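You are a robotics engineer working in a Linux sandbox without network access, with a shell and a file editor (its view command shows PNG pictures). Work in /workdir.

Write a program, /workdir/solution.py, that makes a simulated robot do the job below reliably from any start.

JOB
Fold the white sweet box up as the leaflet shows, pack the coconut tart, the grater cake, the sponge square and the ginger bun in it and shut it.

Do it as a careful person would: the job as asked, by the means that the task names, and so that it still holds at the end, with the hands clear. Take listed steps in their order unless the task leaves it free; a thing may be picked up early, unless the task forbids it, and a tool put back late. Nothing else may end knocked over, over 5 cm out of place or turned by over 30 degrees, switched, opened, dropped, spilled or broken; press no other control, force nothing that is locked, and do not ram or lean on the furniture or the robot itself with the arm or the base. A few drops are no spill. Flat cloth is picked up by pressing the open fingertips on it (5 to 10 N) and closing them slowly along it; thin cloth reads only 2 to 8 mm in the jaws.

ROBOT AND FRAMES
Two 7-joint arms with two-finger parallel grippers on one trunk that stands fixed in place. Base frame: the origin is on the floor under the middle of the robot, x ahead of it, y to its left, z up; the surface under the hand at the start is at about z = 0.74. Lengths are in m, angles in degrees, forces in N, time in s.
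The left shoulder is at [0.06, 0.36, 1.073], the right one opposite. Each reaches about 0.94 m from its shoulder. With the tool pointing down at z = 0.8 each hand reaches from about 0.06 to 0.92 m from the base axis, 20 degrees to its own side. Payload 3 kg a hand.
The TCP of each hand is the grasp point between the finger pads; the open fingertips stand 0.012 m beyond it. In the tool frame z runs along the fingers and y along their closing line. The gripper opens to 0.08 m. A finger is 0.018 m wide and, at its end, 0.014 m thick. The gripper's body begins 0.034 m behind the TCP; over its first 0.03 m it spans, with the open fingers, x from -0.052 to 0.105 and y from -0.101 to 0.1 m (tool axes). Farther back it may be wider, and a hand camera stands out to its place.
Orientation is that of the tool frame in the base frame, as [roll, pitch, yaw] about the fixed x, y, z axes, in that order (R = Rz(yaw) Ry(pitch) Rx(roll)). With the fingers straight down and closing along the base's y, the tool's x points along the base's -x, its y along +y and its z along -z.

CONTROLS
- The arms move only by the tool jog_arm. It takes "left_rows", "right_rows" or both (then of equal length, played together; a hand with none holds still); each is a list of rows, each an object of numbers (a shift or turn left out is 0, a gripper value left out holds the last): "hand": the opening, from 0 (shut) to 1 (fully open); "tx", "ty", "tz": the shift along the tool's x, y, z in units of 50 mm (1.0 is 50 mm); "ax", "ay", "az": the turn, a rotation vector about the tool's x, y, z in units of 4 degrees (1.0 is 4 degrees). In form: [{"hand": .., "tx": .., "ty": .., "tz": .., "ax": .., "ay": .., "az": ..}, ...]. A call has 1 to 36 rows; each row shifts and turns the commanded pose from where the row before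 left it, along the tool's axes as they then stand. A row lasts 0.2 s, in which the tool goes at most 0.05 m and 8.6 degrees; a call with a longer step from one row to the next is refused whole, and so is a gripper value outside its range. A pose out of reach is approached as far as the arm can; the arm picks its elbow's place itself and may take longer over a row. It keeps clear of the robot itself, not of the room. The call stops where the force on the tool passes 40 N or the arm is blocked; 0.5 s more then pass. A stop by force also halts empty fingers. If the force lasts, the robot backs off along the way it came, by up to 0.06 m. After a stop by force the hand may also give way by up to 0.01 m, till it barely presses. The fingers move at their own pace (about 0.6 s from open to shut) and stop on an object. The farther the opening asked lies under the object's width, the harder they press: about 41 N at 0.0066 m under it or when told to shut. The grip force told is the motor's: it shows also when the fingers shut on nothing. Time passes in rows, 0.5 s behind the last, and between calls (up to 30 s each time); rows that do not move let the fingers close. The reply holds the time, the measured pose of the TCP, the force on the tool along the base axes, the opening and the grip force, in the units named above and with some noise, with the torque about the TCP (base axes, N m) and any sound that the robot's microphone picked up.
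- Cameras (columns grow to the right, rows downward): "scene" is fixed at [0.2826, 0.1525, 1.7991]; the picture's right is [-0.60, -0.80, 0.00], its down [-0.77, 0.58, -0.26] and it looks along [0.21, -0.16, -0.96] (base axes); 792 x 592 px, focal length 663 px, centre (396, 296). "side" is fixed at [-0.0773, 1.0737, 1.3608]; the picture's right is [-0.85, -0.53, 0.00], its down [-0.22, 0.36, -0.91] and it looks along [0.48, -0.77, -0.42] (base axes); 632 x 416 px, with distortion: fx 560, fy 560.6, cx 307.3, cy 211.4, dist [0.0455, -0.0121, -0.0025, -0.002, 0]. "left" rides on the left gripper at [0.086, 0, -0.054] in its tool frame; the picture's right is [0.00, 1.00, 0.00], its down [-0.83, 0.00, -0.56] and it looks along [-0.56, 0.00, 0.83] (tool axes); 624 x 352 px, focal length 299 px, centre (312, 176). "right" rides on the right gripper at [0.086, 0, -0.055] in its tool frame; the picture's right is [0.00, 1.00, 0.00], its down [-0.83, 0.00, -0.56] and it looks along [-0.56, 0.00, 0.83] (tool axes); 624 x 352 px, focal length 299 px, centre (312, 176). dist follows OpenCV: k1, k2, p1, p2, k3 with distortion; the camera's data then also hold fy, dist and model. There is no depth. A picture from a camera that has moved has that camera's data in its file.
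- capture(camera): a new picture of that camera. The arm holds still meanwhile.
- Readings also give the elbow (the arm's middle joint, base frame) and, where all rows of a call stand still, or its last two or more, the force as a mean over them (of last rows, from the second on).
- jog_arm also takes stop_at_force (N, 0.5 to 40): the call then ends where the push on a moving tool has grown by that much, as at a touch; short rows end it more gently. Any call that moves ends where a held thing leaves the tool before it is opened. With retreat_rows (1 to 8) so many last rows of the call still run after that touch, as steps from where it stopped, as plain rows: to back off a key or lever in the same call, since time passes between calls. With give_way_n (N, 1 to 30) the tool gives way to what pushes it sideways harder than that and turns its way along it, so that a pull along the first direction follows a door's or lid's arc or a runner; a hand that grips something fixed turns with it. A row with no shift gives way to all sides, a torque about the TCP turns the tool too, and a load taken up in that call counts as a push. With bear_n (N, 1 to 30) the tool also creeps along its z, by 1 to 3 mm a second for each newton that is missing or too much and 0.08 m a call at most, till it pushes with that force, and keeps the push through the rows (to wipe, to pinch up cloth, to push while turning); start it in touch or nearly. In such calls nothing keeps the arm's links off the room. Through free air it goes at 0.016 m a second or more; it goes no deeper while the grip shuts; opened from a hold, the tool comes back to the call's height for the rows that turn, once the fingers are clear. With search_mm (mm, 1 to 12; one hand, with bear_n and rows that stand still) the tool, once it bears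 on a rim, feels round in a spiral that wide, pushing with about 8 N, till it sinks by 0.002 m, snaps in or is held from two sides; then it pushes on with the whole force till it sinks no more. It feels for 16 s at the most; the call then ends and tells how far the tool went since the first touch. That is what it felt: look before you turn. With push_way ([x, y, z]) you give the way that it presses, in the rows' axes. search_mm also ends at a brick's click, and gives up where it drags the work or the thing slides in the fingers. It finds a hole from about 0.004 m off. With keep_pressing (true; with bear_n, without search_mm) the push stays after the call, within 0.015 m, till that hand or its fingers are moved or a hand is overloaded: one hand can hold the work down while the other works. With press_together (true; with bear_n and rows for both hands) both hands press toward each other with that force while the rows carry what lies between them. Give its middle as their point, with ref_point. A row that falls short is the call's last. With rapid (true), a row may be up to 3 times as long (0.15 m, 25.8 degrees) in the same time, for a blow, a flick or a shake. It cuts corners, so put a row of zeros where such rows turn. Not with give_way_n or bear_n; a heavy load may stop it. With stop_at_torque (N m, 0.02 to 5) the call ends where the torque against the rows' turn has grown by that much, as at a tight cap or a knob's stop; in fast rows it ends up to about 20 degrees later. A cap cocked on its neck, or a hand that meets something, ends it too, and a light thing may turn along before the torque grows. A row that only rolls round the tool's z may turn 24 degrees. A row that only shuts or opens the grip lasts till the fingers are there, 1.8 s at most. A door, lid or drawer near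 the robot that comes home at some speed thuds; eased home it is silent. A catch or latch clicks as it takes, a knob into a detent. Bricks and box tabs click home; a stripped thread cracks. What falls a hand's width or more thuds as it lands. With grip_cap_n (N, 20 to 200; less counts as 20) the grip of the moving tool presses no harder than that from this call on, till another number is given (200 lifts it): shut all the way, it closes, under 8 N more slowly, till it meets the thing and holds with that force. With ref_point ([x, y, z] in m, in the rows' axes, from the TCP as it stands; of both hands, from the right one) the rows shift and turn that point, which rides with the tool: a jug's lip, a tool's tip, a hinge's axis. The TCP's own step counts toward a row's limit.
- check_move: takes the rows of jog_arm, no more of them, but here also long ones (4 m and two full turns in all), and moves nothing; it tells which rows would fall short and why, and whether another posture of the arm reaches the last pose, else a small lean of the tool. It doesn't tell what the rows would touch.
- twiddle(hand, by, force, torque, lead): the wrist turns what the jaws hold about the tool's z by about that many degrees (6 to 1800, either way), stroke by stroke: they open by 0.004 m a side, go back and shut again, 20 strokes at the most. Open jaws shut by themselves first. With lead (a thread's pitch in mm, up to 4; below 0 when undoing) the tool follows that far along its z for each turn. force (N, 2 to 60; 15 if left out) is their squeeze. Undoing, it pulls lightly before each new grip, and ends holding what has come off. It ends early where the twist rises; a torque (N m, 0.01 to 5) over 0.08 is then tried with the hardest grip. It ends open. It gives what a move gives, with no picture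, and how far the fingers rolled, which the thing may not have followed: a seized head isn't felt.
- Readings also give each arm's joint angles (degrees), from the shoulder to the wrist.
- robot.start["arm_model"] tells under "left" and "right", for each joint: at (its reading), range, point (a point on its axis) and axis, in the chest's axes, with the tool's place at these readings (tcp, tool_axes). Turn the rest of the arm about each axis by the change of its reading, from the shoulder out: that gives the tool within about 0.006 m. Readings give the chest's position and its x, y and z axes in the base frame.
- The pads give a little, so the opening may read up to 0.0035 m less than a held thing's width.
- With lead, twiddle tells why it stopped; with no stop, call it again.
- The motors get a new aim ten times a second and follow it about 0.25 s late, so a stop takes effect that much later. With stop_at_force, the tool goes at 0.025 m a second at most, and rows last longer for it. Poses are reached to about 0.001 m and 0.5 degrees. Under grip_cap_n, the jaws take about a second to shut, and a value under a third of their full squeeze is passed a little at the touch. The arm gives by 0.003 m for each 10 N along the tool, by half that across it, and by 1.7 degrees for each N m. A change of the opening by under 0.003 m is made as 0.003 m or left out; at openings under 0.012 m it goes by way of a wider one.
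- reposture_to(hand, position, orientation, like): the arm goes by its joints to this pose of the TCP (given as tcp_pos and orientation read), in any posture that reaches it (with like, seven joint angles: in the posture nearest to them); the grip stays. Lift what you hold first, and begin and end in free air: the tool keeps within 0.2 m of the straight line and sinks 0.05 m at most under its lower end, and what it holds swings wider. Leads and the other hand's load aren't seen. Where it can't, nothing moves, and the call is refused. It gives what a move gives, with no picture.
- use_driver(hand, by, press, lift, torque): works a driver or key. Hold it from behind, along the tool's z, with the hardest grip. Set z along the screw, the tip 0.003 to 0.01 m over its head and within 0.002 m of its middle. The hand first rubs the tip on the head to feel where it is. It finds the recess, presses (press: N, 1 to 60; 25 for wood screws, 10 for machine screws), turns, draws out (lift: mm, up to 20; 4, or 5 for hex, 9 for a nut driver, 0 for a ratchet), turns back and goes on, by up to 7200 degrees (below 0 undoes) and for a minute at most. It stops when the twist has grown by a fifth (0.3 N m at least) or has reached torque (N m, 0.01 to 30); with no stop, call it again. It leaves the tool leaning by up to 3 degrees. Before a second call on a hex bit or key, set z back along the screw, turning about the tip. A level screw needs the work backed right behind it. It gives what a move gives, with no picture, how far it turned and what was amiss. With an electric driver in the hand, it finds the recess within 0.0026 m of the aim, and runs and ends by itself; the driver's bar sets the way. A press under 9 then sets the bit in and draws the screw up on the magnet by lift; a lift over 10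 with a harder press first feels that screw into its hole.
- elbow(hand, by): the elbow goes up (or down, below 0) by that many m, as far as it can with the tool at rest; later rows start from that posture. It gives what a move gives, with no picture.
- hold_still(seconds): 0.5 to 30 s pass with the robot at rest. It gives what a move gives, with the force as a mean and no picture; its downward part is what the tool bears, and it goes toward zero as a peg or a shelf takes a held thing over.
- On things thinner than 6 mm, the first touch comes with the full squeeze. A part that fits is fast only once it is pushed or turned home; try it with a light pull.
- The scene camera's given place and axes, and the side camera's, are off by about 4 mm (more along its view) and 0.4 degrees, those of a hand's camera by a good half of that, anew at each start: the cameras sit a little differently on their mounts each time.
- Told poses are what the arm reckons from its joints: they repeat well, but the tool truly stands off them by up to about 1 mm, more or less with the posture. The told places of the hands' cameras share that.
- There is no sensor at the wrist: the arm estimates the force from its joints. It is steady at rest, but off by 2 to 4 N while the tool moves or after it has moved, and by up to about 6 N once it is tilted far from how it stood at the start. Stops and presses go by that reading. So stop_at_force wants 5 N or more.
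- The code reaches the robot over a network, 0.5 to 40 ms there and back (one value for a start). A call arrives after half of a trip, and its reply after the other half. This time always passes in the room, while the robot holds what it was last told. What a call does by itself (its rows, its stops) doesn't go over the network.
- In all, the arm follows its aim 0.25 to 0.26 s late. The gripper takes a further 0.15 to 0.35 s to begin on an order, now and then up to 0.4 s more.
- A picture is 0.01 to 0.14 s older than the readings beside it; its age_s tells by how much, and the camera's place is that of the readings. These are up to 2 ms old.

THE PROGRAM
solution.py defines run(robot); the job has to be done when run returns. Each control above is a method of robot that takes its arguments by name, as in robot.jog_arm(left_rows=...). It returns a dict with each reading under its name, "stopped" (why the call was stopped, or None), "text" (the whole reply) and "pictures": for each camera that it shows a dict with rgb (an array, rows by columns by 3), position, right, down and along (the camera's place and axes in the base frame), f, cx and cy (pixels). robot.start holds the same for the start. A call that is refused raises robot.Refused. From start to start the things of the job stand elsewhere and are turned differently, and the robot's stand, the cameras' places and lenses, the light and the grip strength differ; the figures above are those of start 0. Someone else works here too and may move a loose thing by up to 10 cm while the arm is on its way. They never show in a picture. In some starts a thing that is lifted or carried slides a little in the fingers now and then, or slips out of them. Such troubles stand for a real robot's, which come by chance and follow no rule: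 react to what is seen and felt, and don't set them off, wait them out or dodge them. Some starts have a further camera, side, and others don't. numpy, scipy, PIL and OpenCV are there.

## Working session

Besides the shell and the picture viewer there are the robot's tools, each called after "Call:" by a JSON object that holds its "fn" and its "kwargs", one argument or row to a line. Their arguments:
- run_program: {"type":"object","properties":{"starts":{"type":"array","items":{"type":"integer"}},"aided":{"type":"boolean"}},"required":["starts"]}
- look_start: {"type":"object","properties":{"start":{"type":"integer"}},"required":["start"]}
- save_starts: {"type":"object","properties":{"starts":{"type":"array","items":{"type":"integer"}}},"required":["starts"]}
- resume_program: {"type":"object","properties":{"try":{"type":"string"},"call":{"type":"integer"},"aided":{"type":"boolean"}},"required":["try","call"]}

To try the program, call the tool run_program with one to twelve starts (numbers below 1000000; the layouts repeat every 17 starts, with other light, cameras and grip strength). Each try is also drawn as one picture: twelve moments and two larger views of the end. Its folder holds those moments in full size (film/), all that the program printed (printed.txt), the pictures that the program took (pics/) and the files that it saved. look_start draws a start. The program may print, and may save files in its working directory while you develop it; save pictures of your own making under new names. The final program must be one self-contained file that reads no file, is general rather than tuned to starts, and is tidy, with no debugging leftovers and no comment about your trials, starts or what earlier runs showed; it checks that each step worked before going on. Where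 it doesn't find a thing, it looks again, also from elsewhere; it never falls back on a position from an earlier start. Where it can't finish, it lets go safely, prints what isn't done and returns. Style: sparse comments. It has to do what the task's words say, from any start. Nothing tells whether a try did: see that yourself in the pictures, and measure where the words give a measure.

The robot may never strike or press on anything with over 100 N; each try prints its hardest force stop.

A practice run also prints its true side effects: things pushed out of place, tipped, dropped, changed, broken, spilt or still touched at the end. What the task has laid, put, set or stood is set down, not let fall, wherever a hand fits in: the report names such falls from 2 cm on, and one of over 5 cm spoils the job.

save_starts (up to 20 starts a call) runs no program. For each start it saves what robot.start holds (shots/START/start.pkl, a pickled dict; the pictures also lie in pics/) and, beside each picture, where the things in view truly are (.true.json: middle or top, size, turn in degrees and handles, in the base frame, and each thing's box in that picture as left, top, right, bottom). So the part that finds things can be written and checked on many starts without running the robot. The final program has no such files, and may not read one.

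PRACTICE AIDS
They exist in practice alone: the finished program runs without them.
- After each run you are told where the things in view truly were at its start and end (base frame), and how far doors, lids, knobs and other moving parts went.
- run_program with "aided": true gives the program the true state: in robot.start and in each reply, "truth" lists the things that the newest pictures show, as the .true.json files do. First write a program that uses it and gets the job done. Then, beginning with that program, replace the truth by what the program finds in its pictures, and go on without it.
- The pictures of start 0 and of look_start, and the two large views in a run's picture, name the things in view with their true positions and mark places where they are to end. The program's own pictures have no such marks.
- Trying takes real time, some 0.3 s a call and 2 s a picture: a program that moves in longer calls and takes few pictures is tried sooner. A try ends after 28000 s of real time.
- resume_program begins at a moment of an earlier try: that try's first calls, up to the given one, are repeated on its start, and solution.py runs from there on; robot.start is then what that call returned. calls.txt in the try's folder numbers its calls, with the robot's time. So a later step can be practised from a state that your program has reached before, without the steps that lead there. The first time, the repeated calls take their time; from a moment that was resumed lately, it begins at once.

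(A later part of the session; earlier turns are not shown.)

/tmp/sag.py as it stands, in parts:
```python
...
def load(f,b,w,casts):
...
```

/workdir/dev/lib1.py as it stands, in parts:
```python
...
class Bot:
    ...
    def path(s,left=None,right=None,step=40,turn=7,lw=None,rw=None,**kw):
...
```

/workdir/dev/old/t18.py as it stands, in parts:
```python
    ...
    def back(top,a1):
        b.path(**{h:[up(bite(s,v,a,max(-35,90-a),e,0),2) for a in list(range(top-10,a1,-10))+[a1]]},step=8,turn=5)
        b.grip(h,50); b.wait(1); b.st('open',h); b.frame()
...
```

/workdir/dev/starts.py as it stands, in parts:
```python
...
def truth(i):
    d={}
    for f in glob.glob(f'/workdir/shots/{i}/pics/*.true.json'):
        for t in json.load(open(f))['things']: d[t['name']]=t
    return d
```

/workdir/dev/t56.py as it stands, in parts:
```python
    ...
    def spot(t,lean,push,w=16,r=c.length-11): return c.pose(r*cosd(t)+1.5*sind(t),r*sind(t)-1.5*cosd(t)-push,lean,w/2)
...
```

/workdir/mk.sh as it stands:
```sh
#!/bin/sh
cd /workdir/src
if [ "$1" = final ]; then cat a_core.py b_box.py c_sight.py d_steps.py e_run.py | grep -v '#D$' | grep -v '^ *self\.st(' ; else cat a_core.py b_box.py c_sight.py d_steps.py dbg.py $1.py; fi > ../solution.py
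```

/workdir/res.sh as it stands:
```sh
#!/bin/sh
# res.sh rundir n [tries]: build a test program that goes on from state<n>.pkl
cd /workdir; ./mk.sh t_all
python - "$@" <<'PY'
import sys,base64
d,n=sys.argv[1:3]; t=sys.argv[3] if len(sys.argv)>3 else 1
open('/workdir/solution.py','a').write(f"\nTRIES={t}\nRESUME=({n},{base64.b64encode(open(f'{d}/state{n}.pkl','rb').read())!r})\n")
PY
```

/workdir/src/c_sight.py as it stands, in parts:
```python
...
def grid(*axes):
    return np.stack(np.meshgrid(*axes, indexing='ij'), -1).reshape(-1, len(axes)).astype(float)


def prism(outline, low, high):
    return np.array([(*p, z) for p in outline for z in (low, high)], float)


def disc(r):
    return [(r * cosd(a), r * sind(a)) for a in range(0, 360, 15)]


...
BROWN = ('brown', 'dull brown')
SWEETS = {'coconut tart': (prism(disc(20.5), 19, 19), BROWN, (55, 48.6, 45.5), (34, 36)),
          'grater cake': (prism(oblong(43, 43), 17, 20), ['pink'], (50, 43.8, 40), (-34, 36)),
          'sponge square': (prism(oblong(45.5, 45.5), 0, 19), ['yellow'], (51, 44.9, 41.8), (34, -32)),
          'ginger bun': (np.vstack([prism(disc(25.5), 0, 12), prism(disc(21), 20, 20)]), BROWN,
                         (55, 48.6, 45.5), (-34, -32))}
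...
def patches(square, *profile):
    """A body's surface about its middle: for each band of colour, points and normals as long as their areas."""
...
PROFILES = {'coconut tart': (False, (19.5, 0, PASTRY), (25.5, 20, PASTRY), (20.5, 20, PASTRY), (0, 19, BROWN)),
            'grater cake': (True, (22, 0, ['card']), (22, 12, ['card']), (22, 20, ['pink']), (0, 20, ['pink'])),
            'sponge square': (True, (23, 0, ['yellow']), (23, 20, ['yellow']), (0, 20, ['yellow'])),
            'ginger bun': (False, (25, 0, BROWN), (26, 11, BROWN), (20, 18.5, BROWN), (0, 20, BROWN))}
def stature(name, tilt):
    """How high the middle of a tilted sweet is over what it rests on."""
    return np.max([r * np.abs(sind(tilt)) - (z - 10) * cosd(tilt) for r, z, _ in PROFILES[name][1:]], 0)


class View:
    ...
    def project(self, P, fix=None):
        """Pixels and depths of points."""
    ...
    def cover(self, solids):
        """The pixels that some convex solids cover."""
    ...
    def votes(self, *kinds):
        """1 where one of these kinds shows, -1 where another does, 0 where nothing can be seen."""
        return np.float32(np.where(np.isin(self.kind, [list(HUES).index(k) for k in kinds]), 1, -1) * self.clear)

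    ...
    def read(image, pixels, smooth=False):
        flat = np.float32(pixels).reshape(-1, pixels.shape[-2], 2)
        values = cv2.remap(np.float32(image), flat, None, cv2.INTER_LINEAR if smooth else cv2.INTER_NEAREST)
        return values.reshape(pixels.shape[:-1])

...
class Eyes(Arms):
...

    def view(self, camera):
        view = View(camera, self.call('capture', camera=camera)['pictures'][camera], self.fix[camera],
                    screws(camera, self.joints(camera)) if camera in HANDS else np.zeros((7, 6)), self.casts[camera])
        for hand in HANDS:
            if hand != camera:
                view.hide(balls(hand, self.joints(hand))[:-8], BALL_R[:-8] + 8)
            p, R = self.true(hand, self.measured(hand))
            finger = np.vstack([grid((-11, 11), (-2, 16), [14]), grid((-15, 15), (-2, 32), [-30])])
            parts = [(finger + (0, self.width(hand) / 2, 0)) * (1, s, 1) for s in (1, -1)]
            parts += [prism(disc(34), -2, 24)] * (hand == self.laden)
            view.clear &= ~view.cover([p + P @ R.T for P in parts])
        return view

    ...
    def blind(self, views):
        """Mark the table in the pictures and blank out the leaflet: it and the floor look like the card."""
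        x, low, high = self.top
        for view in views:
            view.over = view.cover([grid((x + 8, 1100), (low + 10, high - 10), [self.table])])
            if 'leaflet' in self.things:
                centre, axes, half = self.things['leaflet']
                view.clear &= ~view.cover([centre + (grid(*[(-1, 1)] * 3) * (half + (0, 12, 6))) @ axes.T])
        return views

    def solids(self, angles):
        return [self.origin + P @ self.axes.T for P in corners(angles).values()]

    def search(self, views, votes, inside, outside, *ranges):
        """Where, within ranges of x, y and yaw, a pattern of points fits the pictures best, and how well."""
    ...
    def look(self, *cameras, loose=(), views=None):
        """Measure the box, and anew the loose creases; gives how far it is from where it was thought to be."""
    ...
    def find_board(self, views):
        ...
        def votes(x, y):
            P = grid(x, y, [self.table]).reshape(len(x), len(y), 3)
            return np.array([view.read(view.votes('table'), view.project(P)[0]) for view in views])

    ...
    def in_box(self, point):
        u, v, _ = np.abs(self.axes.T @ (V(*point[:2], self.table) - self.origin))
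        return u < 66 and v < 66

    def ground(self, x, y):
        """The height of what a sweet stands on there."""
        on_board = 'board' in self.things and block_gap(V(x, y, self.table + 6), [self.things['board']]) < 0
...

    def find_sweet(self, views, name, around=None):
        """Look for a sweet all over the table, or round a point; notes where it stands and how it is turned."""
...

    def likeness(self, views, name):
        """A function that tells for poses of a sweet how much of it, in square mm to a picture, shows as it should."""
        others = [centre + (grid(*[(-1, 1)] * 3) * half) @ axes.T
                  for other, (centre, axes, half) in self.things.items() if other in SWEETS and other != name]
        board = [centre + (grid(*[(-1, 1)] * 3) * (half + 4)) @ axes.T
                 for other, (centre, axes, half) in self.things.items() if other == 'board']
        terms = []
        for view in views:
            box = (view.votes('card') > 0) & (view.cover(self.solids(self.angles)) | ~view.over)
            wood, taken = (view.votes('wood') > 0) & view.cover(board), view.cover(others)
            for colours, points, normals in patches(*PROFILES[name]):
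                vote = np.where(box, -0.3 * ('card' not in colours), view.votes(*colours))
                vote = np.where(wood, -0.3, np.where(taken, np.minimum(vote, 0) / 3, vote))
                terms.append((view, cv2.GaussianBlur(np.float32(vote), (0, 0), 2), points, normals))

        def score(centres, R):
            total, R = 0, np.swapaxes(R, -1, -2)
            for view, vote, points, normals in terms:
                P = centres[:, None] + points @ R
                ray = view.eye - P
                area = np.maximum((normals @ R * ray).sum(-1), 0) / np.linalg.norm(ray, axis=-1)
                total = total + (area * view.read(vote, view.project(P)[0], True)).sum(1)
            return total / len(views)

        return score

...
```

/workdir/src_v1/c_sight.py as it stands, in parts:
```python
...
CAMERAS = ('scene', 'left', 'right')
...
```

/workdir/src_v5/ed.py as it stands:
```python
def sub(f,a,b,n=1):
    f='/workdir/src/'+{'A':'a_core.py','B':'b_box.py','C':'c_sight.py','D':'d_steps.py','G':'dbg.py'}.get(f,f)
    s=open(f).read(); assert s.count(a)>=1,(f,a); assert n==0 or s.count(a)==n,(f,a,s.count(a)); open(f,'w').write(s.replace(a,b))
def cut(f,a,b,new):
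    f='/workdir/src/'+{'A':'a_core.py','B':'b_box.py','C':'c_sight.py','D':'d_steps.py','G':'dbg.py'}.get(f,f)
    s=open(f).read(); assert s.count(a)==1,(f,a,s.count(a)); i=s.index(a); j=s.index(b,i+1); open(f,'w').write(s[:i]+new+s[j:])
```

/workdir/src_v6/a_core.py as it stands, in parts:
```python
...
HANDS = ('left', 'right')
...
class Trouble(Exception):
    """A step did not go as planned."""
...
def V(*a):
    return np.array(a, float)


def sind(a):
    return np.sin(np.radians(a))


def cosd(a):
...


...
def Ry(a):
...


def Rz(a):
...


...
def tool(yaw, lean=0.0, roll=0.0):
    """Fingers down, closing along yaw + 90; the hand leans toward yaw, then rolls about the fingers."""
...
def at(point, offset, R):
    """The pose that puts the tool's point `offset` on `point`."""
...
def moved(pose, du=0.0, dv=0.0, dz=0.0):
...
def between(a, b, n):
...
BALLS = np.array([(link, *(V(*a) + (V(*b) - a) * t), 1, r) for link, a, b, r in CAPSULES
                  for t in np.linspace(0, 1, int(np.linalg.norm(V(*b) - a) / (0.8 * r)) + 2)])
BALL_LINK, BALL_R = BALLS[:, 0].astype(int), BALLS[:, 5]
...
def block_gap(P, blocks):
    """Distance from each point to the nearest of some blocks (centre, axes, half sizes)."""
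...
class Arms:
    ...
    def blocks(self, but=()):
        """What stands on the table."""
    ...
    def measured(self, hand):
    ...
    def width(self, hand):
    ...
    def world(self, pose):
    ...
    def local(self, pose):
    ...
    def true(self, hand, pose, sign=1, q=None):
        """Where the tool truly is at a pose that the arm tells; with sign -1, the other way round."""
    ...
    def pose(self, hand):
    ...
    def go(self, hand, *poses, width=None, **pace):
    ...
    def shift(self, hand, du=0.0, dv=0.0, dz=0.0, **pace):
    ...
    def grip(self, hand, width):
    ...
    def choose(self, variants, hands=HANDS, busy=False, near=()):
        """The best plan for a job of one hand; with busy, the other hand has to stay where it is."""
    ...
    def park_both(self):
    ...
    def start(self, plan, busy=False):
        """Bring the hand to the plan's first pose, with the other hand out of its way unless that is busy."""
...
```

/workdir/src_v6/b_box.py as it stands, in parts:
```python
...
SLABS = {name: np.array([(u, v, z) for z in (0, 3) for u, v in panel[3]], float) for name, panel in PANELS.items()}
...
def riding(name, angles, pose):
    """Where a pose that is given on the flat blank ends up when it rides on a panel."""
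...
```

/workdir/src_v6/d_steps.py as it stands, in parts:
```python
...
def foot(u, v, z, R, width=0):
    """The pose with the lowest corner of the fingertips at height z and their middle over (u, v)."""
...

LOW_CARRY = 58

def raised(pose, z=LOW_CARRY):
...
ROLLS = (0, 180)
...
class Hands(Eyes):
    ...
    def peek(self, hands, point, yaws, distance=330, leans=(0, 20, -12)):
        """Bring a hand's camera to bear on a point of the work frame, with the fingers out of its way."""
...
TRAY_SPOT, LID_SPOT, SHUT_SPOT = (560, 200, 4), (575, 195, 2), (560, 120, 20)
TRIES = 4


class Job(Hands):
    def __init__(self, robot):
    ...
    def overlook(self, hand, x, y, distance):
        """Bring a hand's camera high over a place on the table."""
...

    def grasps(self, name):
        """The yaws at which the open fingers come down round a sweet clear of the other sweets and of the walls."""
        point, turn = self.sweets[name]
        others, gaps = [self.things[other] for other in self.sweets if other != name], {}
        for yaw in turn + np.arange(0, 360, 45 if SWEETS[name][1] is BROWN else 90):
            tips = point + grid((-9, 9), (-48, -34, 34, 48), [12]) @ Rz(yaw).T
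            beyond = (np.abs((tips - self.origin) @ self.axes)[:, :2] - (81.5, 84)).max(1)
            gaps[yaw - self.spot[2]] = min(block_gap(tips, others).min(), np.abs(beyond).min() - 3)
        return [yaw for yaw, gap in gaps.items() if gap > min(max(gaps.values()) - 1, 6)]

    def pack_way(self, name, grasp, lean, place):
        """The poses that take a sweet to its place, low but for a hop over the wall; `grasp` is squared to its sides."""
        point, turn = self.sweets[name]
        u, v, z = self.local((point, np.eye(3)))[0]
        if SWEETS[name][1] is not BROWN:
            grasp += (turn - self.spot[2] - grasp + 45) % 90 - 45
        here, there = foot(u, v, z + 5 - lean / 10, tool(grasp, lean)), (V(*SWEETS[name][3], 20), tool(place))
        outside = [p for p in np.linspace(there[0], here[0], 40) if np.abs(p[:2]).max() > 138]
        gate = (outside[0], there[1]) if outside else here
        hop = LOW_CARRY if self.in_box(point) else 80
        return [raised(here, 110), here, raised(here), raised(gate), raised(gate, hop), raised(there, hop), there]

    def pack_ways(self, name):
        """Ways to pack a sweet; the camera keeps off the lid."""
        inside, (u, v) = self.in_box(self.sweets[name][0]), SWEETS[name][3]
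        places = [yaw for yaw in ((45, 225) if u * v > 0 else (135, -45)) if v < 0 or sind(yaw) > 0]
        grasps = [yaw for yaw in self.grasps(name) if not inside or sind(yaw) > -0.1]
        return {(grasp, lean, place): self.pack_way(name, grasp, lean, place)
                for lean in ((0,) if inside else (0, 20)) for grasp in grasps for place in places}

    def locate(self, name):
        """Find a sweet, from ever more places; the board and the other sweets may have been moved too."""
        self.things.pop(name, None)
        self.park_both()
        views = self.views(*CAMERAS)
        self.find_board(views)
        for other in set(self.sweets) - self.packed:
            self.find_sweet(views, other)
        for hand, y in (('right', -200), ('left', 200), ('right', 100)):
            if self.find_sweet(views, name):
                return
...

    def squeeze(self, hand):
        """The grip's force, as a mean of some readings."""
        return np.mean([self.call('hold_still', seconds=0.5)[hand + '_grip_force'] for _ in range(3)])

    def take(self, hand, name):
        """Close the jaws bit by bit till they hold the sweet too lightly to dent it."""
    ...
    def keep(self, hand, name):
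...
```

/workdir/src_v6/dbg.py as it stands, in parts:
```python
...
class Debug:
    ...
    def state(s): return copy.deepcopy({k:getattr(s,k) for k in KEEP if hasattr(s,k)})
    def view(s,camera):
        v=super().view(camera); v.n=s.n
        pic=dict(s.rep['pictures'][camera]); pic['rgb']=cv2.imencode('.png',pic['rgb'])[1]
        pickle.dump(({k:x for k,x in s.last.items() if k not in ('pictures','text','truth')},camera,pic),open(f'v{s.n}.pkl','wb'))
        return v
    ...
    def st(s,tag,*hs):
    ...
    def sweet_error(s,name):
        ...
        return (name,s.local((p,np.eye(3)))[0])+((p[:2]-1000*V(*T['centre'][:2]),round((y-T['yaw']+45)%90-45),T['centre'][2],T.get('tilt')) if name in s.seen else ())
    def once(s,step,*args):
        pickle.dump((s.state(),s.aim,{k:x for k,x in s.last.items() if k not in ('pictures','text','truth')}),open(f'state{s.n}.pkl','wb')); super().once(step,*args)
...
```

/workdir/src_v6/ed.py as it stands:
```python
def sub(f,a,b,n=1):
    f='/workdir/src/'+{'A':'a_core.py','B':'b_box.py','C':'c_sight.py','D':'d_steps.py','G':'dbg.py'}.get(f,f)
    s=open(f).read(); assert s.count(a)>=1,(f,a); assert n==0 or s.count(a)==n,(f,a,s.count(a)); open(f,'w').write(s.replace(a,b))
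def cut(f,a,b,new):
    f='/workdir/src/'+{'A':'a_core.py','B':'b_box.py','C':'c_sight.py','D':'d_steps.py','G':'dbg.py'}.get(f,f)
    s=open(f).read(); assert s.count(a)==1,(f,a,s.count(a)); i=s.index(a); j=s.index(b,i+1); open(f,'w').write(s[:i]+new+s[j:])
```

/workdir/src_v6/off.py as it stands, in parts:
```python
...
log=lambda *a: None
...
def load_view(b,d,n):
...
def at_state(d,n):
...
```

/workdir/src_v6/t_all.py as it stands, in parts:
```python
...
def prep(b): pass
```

View /tmp/m.png

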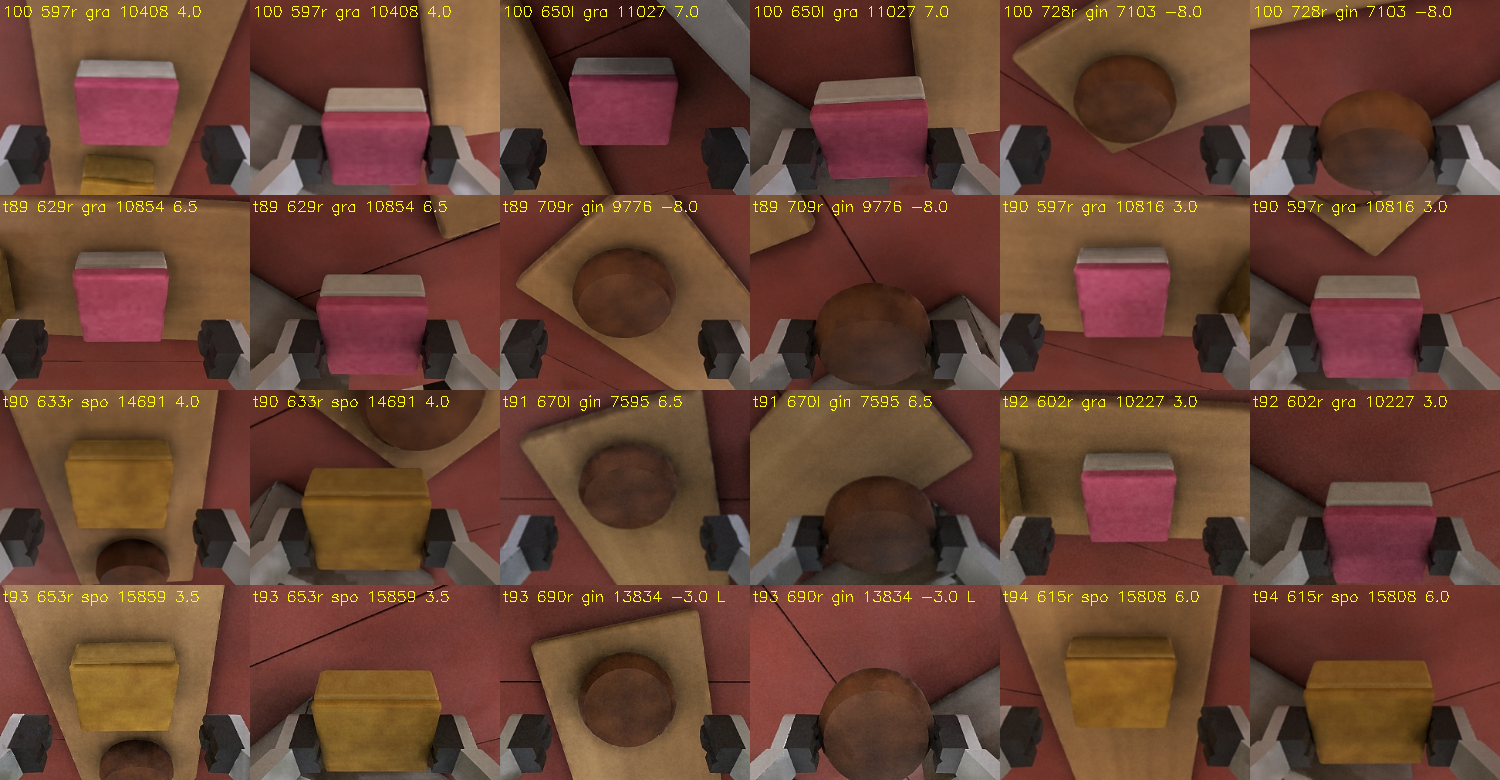

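```bash
cd /workdir; PYTHONPATH=src python - <<'E'
from ed import *
# --- sight
sub('C',"    def view(self, camera):\n","    def view(self, camera, with_load=False):\n")
sub('C',"parts += [prism(disc(34), -2, 24)] * (hand == self.laden)","parts += [prism(disc(34), -5, 26)] * (hand == self.laden and not with_load)")
s=open('/workdir/src/c_sight.py').read()
s=s[:s.index("    def likeness(self")]+'''    def seat(self, hand, name):
        """How deep a held sweet seems to sit in the jaws; a change of that shows a slide."""
        view, (p, R) = self.view(hand, True), self.true(hand, self.measured(hand))
        shape, vote = SWEETS[name][0] * (1, 1, -1), view.votes(*SWEETS[name][1])
        return max(range(3, 40), key=lambda z: vote[view.cover([p + (shape + (0, 0, z)) @ R.T])].sum())

    def likeness(self, views, name, least):
        """A function that rates rows of x, y, lift, facing and tilt of a sweet by the area that looks as it should."""
        others = [block_corners(block) for other, block in self.things.items() if other in SWEETS and other != name]
        board = [block_corners(block, 4) for other, block in self.things.items() if other == 'board']
        terms = []
        for view in views:
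            box = (view.votes('card') > 0) & view.cover(self.solids(self.angles))
            wood, taken = (view.votes('wood') > 0) & view.cover(board), view.cover(others)
            for colours, points, normals in patches(*PROFILES[name]):
                vote = np.where(box, -0.3 * ('card' not in colours), view.votes(*colours))
                vote = np.where(wood, -0.3, np.where(taken | ~view.over, np.minimum(vote, 0) / 3, vote))
                terms.append((view, cv2.GaussianBlur(np.float32(np.maximum(vote, least)), (0, 0), 2), points, normals))

        def rate(rows):
            total, R = 0, np.swapaxes(Rz(rows[:, 3]) @ Ry(rows[:, 4]), -1, -2)
            middles = np.c_[rows[:, :2], self.table + rows[:, 2] + stature(name, rows[:, 4])]
            for view, vote, points, normals in terms:
                P = middles[:, None] + points @ R
                ray = view.eye - P
                area = np.maximum((normals @ R * ray).sum(-1), 0) / np.linalg.norm(ray, axis=-1)
                total = total + (area * view.read(vote, view.project(P)[0], True)).sum(1)
            return total / len(views)

        return rate

    def glimpse(self, views, name):
        """Roughly where on the table a sweet is that may lie any way, or None."""
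        x, y = np.arange(self.top[0], 950, 16), np.arange(-600, 600, 16)
        rows = np.vstack([grid(x, y, [3], [0], (0, 180)), grid(x, y, [0], (0, 90, 180, 270), [90])])
        rates = self.likeness(views, name, 0)(rows)
        log('  glimpse', name, rows[rates.argmax()], round(rates.max()))  #D
        return V(*rows[rates.argmax(), :2], self.table) if rates.max() > 100 else None

    def find_lie(self, views, name, around):
        """Fit a sweet that may lie any way; gives its middle, the way that its top faces, and its tilt.

        Where the pictures leave it open, it lies low and upright, or has tipped away from the box's wall."""
        rate, dice = self.likeness(views, name, -1), np.random.default_rng(0)
        dx, dy, _ = (around - self.origin) * (-1 if self.in_box(around) else 1)
        away = np.degrees(np.arctan2(dy, dx))
        rows = grid(around[:1], around[1:2], [3], np.arange(0, 360, 60), np.arange(0, 181, 45))
        for size in np.geomspace(10, 0.4, 22):
            tries = np.r_[rows[None], rows + dice.normal(size=(14, *rows.shape)) * size * (1, 1, 0.7, 3, 3)]
            tries[..., 2], tries[..., 4] = tries[..., 2].clip(0, 35), tries[..., 4].clip(0, 180)
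            _, _, lift, facing, tilt = np.moveaxis(tries, -1, 0)
            rates = rate(tries.reshape(-1, 5)).reshape(len(tries), -1)
            rates += 20 * cosd(facing - away) * sind(tilt) - 3 * lift - 0.3 * tilt
            rows = tries[rates.argmax(0), np.arange(len(rows))]
        x, y, lift, facing, tilt = rows[rates.max(0).argmax()]
        log('  lie', name, V(x, y, lift, facing, tilt), round(rates.max()), [round(rates.max(0)[np.abs(rows[:, 4] - a) < 45].max(initial=0)) for a in (0, 90, 180)])  #D
        if rates.max() < 150:
            raise Trouble(f'the {name} was not found')
        return V(x, y, self.table + lift + stature(name, tilt)), facing, tilt
'''
open('/workdir/src/c_sight.py','w').write(s)
sub('C','''def disc(r):''','''def block_corners(block, margin=0):
    centre, axes, half = block
    return centre + (grid(*[(-1, 1)] * 3) * (half + margin)) @ axes.T


def disc(r):''')
sub('C','''                centre, axes, half = self.things['leaflet']
                view.clear &= ~view.cover([centre + (grid(*[(-1, 1)] * 3) * (half + (0, 12, 6))) @ axes.T])
''','''                view.clear &= ~view.cover([block_corners(self.things['leaflet'], (0, 12, 6))])
''')
sub('G',"    def view(s,camera):\n        v=super().view(camera)","    def view(s,camera,*a):\n        v=super().view(camera,*a)")

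# --- steps
sub('D',"LOW_CARRY = 58","LOW_CARRY, HIGH_CARRY = 62, 88")
cut('D',"    def grasps(self, name):","    def squeeze(self, hand):",'''    def grasps(self, name):
        """The yaws at which the open fingers come down round a sweet clear of other things and of the walls."""
        point, turn = self.sweets[name]
        others, gaps = self.blocks(but=('tray', 'lid', name)), {}
        for yaw in turn + np.arange(0, 360, 45 if SWEETS[name][1] is BROWN else 90):
            tips = point + grid((-9, 9), (-48, -34, 34, 48), [9]) @ Rz(yaw).T
            beyond = (np.abs((tips - self.origin) @ self.axes)[:, :2] - (81.5, 84)).max(1)
            gaps[yaw - self.spot[2]] = min(block_gap(tips, others).min(), np.abs(beyond).min() - 3)
        return [yaw for yaw, gap in gaps.items() if gap > min(max(gaps.values()) - 1, 6)]

    def pack_way(self, name, grasp, lean, place):
        """The poses that take a sweet to its place, low but for a hop over the wall; `grasp` is squared to its sides."""
        point, turn = self.sweets[name]
        u, v, z = self.local((point, np.eye(3)))[0]
        if SWEETS[name][1] is not BROWN:
            grasp += (turn - self.spot[2] - grasp + 45) % 90 - 45
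        here, there = foot(u, v, z + 3 - lean / 20, tool(grasp, lean)), (V(*SWEETS[name][3], 18), tool(place))
        outside = [p for p in np.linspace(there[0], here[0], 40) if np.abs(p[:2]).max() > 138]
        gate = (outside[0], there[1]) if outside else here
        hop = LOW_CARRY if self.in_box(point) else HIGH_CARRY
        return [raised(here, 110), here, raised(here), raised(gate), raised(gate, hop), raised(there, hop), there]

    def pack_ways(self, name):
        """Ways to pack a sweet; the camera keeps off the lid."""
        inside, (u, v) = self.in_box(self.sweets[name][0]), SWEETS[name][3]
        places = [yaw for yaw in ((45, 225) if u * v > 0 else (135, -45)) if v < 0 or sind(yaw) > 0]
        grasps = [yaw for yaw in self.grasps(name) if not inside or sind(yaw) > -0.1]
        return {(grasp, lean, place): self.pack_way(name, grasp, lean, place)
                for lean in ((0,) if inside else (0, 20)) for grasp in grasps for place in places}

    def bare_spots(self, point):
        """Places on the table with nothing near them, the nearest to a point first."""
        P = grid(np.arange(-300, 301, 25), np.arange(-350, 51, 25), [0])
        W, (x, low, high) = self.origin + P @ self.axes.T, self.top
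        P = P[(block_gap(W, self.blocks()) > 52) & (W[:, 0] > x + 50) & (W[:, 1] > low + 50) & (W[:, 1] < high - 50)]
        return P[np.argsort(np.linalg.norm(P - point, axis=1))]

    def hand_gap(self, *poses):
        """How far the open hand keeps, at some poses, from the table, the box's panels and other things."""
        panels = [(*self.world(riding(name, self.angles, ((P.min(0) + P.max(0)) / 2, np.eye(3)))), np.ptp(P, axis=0) / 2)
                  for name, P in SLABS.items()]
        P = np.array([p + HAND[:, :3] @ R.T for p, R in map(self.world, poses)])
        gaps = np.minimum(block_gap(P, panels + self.blocks(but=('tray', 'lid'))), P[..., 2] - self.table)
        return (gaps - HAND[:, 3]).min()

    def righting_ways(self, name, middle, facing, tilt):
        """Ways to take a fallen sweet by its sides, turn it back as far as the hand can lean, and put it down."""
        def holding(point, R):
            return at(point, (0, 0, 8), R)

        ways, spots = [], self.bare_spots(middle)[:40:3]
        for yaw in facing + np.arange(0, 360, 360 if 15 < tilt < 165 else 90):
            for roll, lean in grid(ROLLS, (40, 25, 0, -20)):
                grasp = holding(middle, tool(yaw, lean, roll))
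                entry = at(grasp[0], (0, 0, 60), grasp[1])
                gap = self.hand_gap(*between(entry, grasp, 6), raised(grasp, 100))
                for turn, swing in grid(np.unique(np.minimum(tilt, (50, 70, 95))), (0, 90, -90, 180)) if gap > -3 else ():
                    R, z = tool(yaw + swing, lean - turn, roll), stature(name, tilt - turn) + 2
                    ends = (holding(spot + (0, 0, z + rise), R) for rise in (0, 8) for spot in spots)
                    end = next((end for end in ends if self.hand_gap(end) > 3), None)
                    if end:
                        merit = min(gap, 3) - max(tilt - turn, 25) / 10 - abs(swing) / 200 - end[0][2] / 20
                        ways.append((merit, [raised(entry, 130), entry, grasp, raised(grasp, 100), raised(end, 100), end]))
        return dict(enumerate(way for _, way in sorted(ways, key=lambda rated: -rated[0])[:40]))

    def set_right(self, name, middle, facing, tilt):
        ways = self.righting_ways(name, self.local((middle, np.eye(3)))[0], facing - self.spot[2], tilt)
        plan = self.choose(ways, near=('board', *SWEETS))
        hand, (_, entry, grasp, *way, end) = self.start(plan), plan.poses
        self.grip(hand, 64)
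        self.go(hand, entry, grasp, step=10)
        try:
            self.take(hand, name)
            self.go(hand, *way, moved(end, dz=10), step=18)
            self.go(hand, end, step=3)
            self.st('righted', hand)  #D
        finally:
            self.grip(hand, 70)
            self.go(hand, at(self.pose(hand)[0], (0, 0, 45), self.pose(hand)[1]), step=10)
            self.shift(hand, dz=70)

    def seek(self, name):
        """Roughly where a sweet is, seen from ever more places; the board and the others may have been moved too."""
        self.park_both()
        views = self.views(*CAMERAS)
        self.find_board(views)
        for other in set(self.sweets) - self.packed:
            self.find_sweet(views, other)
        for hand, y in (('right', -200), ('left', 200), ('right', 100)):
            if self.find_sweet(views[-3:], name):
                break
            self.overlook(hand, 600, y, 450)
            views += self.views(hand)
        point = self.sweets[name][0] if name in self.sweets else self.glimpse(views, name)
        if point is None:
            raise Trouble(f'the {name} was not found')
        return point

    def locate(self, name):
        """Find a sweet that has gone astray, look at it from three sides and lay it flat if it is not."""
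        for _ in range(5):
            self.forget(name)
            point, views = self.seek(name), []
            self.forget(name)
            for yaws in ((-60, -90), (0, 20), (70, 100)):
                with suppress(Trouble):
                    views += self.views(self.peek(HANDS, self.local((point, np.eye(3)))[0] + (0, 0, 15), yaws, 230))
            middle, facing, tilt = self.find_lie(views + self.views('scene'), name, point)
            log(self.n, 'lie', self.lie_error(name, middle, tilt))  #D
            if tilt < 12 and middle[2] - self.ground(*middle[:2]) < 17 and self.find_sweet(views, name, middle):
                return
            self.set_right(name, middle, facing, tilt)
        raise Trouble(f'the {name} does not lie flat')

    def forget(self, name):
        self.sweets.pop(name, None)
        self.things.pop(name, None)

    def stays(self, hand, name, was, limit):
        """Look whether a sweet is still where it was."""
        self.forget(name)
        found = self.find_sweet(self.views(hand), name, was)
        return found and np.linalg.norm((self.sweets[name][0] - was)[:2]) < limit

    def pack(self, name):
        """Look at a sweet from above and again from close by, then take it; two like looks from above also do."""
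        before = np.inf
        for _ in range(9):
            if name not in self.sweets:
                self.locate(name)
            plan = self.choose(self.pack_ways(name), near=('board', *SWEETS))
            hand = self.start(plan)
            self.grip(hand, 68)
            if self.stays(hand, name, self.sweets[name][0], 12):
                log(self.n, 'sweet', self.sweet_error(name))  #D
                point, (above, *way) = self.sweets[name][0], self.pack_way(name, *plan.key)
                self.go(hand, above, moved(way[0], dz=26), step=18)
                if not self.stays(hand, name, point, 6) and np.linalg.norm(point - before) > 4:
                    self.go(hand, above)
                elif self.transfer(hand, name, *way):
                    return self.packed.add(name)
                before = point
        raise Trouble(f'the {name} does not stay put')

    def transfer(self, hand, name, grasp, lifted, gate, hop, over, place):
        """Take a sweet to its place; True if it is there.

        One that slides in the jaws is set down beside the box, to be taken anew; on other trouble it is put back."""
        self.go(hand, grasp, step=12)
        self.forget(name)
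        home, self.laden, sunk = self.world(grasp), hand, 0
        try:
            self.take(hand, name)
            seat = self.seat(hand, name)
            self.go(hand, lifted, step=15)
            self.go(hand, gate, step=30)
            self.keep(hand, name)
            if self.look(*CAMERAS) > 20:
                raise Trouble('the box has been moved')
            sunk, spots = max(self.seat(hand, name) - seat, 0), self.bare_spots(gate[0])
            log(self.n, 'seat', name, seat, sunk, self.seat_truth(hand, name))  #D
            if sunk > 5 and len(spots) and not self.in_box(home[0]):
                place = spots[0] + (0, 0, 15), gate[1]
                hop, over = gate, raised(place)
            self.go(hand, gate, hop, over, raised(over), step=22)
            self.keep(hand, name)
            sunk = max(self.seat(hand, name) - seat - 2, 0)
            log(self.n, 'seat', name, sunk, self.seat_truth(hand, name))  #D
            self.go(hand, moved(place, dz=sunk + 8), step=18)
            self.go(hand, moved(place, dz=sunk + 0.5), step=3)
            self.st('placed', hand)  #D
        except Trouble:
            if self.squeeze(hand) > 0.3:
                home = moved(self.local(home), dz=sunk)
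                self.go(hand, raised(self.pose(hand), HIGH_CARRY), raised(home, HIGH_CARRY), home, step=15)
            raise
        finally:
            self.laden = None
            self.grip(hand, self.width(hand) + 14)
            self.go(hand, raised(self.pose(hand), 110), step=20)
        self.look(*CAMERAS)
        point = self.world(place)[0]
        if not self.stays(hand, name, point, 12):
            self.forget(name)
        name in self.sweets and log(self.n, 'sweet', self.sweet_error(name))  #D
        return name in self.sweets and self.in_box(point)

''')
sub('D','''TRIES = 4
''','''TRIES = 4
# balls on the open fingers and the gripper's body, in the tool frame
HAND = np.vstack([grid((-9, 9), (-46, -32, 32, 46), (12, -5, -22), [0]), BALLS[BALL_LINK == 7][:-8, [1, 2, 3, 5]]])
''')
sub('G',"    def once(s,step,*args):","""    def lie_error(s,name,middle,tilt):
        T=s.truth.get(name)
        return (name,s.local((middle,np.eye(3)))[0],round(tilt))+((middle-1000*V(*T['centre']),T.get('tilt')) if name in s.seen else ())
    def seat_truth(s,hand,name):
        T=s.truth.get(name); p,R=s.true(hand,s.measured(hand))
        return ((1000*V(*T['centre'])-p)@R,T.get('tilt')) if name in s.seen else ()
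    def once(s,step,*args):""")
E
cat > /tmp/fal.py <<'E'
import sys,re; sys.path.insert(0,'/workdir/src')
import off
from off import *
off.log=lambda *a: print(*a)
for d in sys.argv[1:]:
    L=open(d+'/log.txt').read(); n=int(re.search(r'STATE (\d+)',L)[1]); T=pickle.load(open(d+'/sweets.pkl','rb'))
    far=eval(re.search(r'^views (.*)',L,re.M)[1])
    for name,vs in re.findall(r'^close (.*) (\[.*\])',L,re.M):
        b=at_state(d,n)
        for o in SWEETS: b.things.pop(o,None)
        c=1000*V(*T[name]['centre']); t=time.time()
        r=b.glimpse(b.blind([load_view(b,d,k) for k in far]),name); t1=time.time()
        r2=b.find_lie(b.blind([load_view(b,d,k) for k in eval(vs)]),name,r if r is not None and np.linalg.norm(r-c)<60 else c); t2=time.time()
        ways=b.righting_ways(name,b.local((r2[0],np.eye(3)))[0],r2[1]-b.spot[2],r2[2]); t3=time.time()
        print(name,'true tilt',T[name]['tilt'],None if r is None else r-c,(r2[0]-c,round(r2[1]-b.spot[2])%360,round(r2[2])),len(ways),'%.1fs %.1fs %.1fs'%(t1-t,t2-t1,t3-t2))
        try:
            p=b.choose(ways,near=('board',*SWEETS)); print('   ',p.hand,p.key,round(p.room),*[(q[0],np.degrees(np.arccos(-q[1][2,2])).round()) for q in (p.poses[2],p.poses[-1])],'%.1fs'%(time.time()-t3))
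        except Trouble as e: print('   ',e)
E
python /tmp/fal.py runs/167_start88
```

```text
  glimpse coconut tart [412.  88.   3.   0.   0.] 1187
  lie coconut tart [653.5 172.5   4.1 369.6  70.6] 771 [0, 771, 353]
coconut tart true tilt 72 [-243.  -84.  -25.] (array([-1.5,  0.5,  0.8]), 350, 71) 30 3.6s 1.6s 3.3s
    left 0 49 (array([107.6,  16.8,  33.1]), np.float64(25.0)) (array([  71.7, -199.4,   25.5]), np.float64(25.0)) 1.8s
  glimpse grater cake [524.  -8.   3.   0. 180.] 573
  lie grater cake [526.9   0.8   0.  290.5  90.3] 897 [0, 897, 239]
grater cake true tilt 90 [ -3.  -9. -21.] (array([-0.1, -0.2,  1. ]), 271, 90) 24 3.9s 1.7s 3.6s
    right 11 53 (array([ -72.7, -105.1,   29.3]), np.float64(25.0)) (array([-125. , -121.6,   31.1]), np.float64(25.0)) 1.9s
  glimpse sponge square [620.  24.   3.   0.   0.] 613
  lie sponge square [611.4  31.1   0.  289.3  90.1] 706 [479, 706, 459]
sponge square true tilt 90 [  7.  -8. -22.] (array([-1.6, -0.9,  1. ]), 270, 90) 24 3.6s 1.3s 5.4s
    right 10 50 (array([  17. , -105. ,   30.3]), np.float64(25.0)) (array([  75. , -196.6,   31.7]), np.float64(25.0)) 1.9s
  glimpse ginger bun [412.  88.   3.   0. 180.] 1833
  lie ginger bun [411.8  88.2   0.  313.1 176. ] 1663 [1657, 0, 1663]
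ginger bun true tilt 176 [-1.  0. -9.] (array([-1.2,  0.2,  1. ]), 293, 176) 36 3.9s 1.6s 10.5s
    right 12 41 (array([-154.8,   18. ,   17.2]), np.float64(25.0)) (array([-171.9,    1.3,   30.9]), np.float64(25.0)) 2.3s
```

```bash
cd /workdir; head -2 runs/167_start88/calls.txt; tail -2 runs/167_start88/calls.txt; cat > fall.sh <<'E'
#!/bin/sh
# fall.sh rundir n : go on after a drop test
cd /workdir; ./res.sh $1 $2 4
python - $1 <<'P'
import sys,pickle
T=pickle.load(open(sys.argv[1]+'/sweets.pkl','rb'))
open('/workdir/solution.py','a').write(f"\ndef prep(b):\n    for n,c in { {n:list(t['centre']) for n,t in T.items()} }.items(): b.things[n]=(1000*V(*c),np.eye(3),V(23,23,10))\nBot.fold_lid_in=halt\n")
P
E
chmod +x fall.sh; ./fall.sh runs/167_start88 679; tail -4 solution.py | cut -c1-200
```

```text
1 3.3 s reposture_to
2 5.3 s reposture_to
678 953.7 s reposture_to
679 956.1 s reposture_to

def prep(b):
    for n,c in {'coconut tart': [0.655, 0.172, 0.765], 'grater cake': [0.527, 0.001, 0.761], 'sponge square': [0.613, 0.032, 0.762], 'ginger bun': [0.413, 0.088, 0.749]}.items(): b.things[n]=(1000*V(*
Bot.fold_lid_in=halt
```

Call:
{"fn": "resume_program", "kwargs": {
  "try": "167_start88",
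  "call": 679,
  "aided": true
}}

```text
start 88: the program ran to its end; ended at 2531 s after 881 calls; force stops 0; side effects: none; picture: runs/168_start88/film.png
truly, at the start (base frame, m): white sweet box middle [0.5, 0.208, 0.741], turned -7.0 degrees; coconut tart middle [0.635, -0.133, 0.762], turned 162.0 degrees; white sweet box inside top [0.501, 0.21, 0.743], turned -7.0 degrees; grater cake middle [0.609, -0.211, 0.762], turned 166.0 degrees; sponge square middle [0.583, -0.288, 0.762], turned 157.0 degrees; ginger bun middle [0.557, -0.366, 0.762], turned 162.0 degrees; cooling board middle [0.596, -0.249, 0.746], turned 162.0 degrees; white sweet box front wall middle [0.486, 0.098, 0.741], turned to -0.0 degrees (shut 90.0, open 0.0); white sweet box left side middle [0.395, 0.221, 0.741], turned to 0.0 degrees (shut 90.0, open 0.0); white sweet box wall top middle [0.483, 0.07, 0.741], turned to -0.0 degrees (shut 90.0, open 0.0); white sweet box right side middle [0.606, 0.195, 0.741], turned to 0.0 degrees (shut 90.0, open 0.0); white sweet box left front ear middle [0.381, 0.11, 0.741], turned to -0.0 degrees (shut 90.0, open 0.0); white sweet box back wall middle [0.514, 0.318, 0.741], turned to -0.0 degrees (shut 90.0, open 0.0); white sweet box inner wall middle [0.48, 0.043, 0.741], turned to 0.0 degrees (shut 90.0, open 0.0); white sweet box right front ear middle [0.592, 0.083, 0.741], turned to -0.0 degrees (shut 90.0, open 0.0); white sweet box left back ear middle [0.409, 0.331, 0.741], turned to 0.0 degrees (shut 90.0, open 0.0)
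truly, at the end (base frame, m): white sweet box middle [0.56, 0.119, 0.741], turned 20.0 degrees; coconut tart middle [0.58, 0.165, 0.753], turned -51.0 degrees; white sweet box inside top [0.559, 0.121, 0.743], turned 20.0 degrees; grater cake middle [0.513, 0.143, 0.753], turned 154.0 degrees; sponge square middle [0.606, 0.1, 0.753], turned 155.0 degrees; ginger bun middle [0.536, 0.077, 0.752], turned 25.0 degrees; white sweet box wall top middle [0.588, 0.041, 0.791], turned to 84.3 degrees (shut 90.0, open 0.0); white sweet box left front ear middle [0.538, 0.023, 0.767], turned to 89.6 degrees (shut 90.0, open 0.0); white sweet box inner wall middle [0.586, 0.044, 0.767], turned to 94.9 degrees (shut 90.0, open 0.0); white sweet box left side middle [0.483, 0.092, 0.766], turned to 88.9 degrees (shut 90.0, open 0.0); white sweet box front wall middle [0.589, 0.038, 0.766], turned to 89.4 degrees (shut 90.0, open 0.0); white sweet box left back ear middle [0.48, 0.18, 0.766], turned to 88.3 degrees (shut 90.0, open 0.0); white sweet box right side middle [0.637, 0.147, 0.766], turned to 89.0 degrees (shut 90.0, open 0.0); white sweet box right back ear middle [0.583, 0.217, 0.766], turned to 88.4 degrees (shut 90.0, open 0.0); white sweet box back wall middle [0.525, 0.218, 0.758], turned to 43.1 degrees (shut 90.0, open 0.0); white sweet box left lid wing middle [0.429, 0.229, 0.858], turned to 60.4 degrees (shut 90.0, open 0.0)
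truly, parts that move: white sweet box front wall turns from 90 (shut) to 0 (open) degrees: -0 at the start, -0 to 89.5 on the way, 89.4 at the end; white sweet box left side turns from 90 (shut) to 0 (open) degrees: 0 at the start, 0 to 89 on the way, 88.9 at the end; white sweet box wall top turns from 90 (shut) to 0 (open) degrees: -0 at the start, -0 to 84.3 on the way, 84.3 at the end; white sweet box right side turns from 90 (shut) to 0 (open) degrees: 0 at the start, 0 to 89 on the way, 89 at the end; white sweet box left front ear turns from 90 (shut) to 0 (open) degrees: -0 at the start, -0 to 89.6 on the way, 89.6 at the end; white sweet box back wall turns from 90 (shut) to 0 (open) degrees: -0 at the start, -0 to 43.6 on the way, 43.1 at the end; white sweet box inner wall turns from 90 (shut) to 0 (open) degrees: 0 at the start, 0 to 95.2 on the way, 94.9 at the end; white sweet box right front ear turns from 90 (shut) to 0 (open) degrees: -0 at the start, -0 to 89.6 on the way, 89.6 at the end
While packing the grater cake: the grater cake is not between the jaws
While packing the ginger bun: the ginger bun does not lie flat
While packing the ginger bun: the ginger bun does not lie flat
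```

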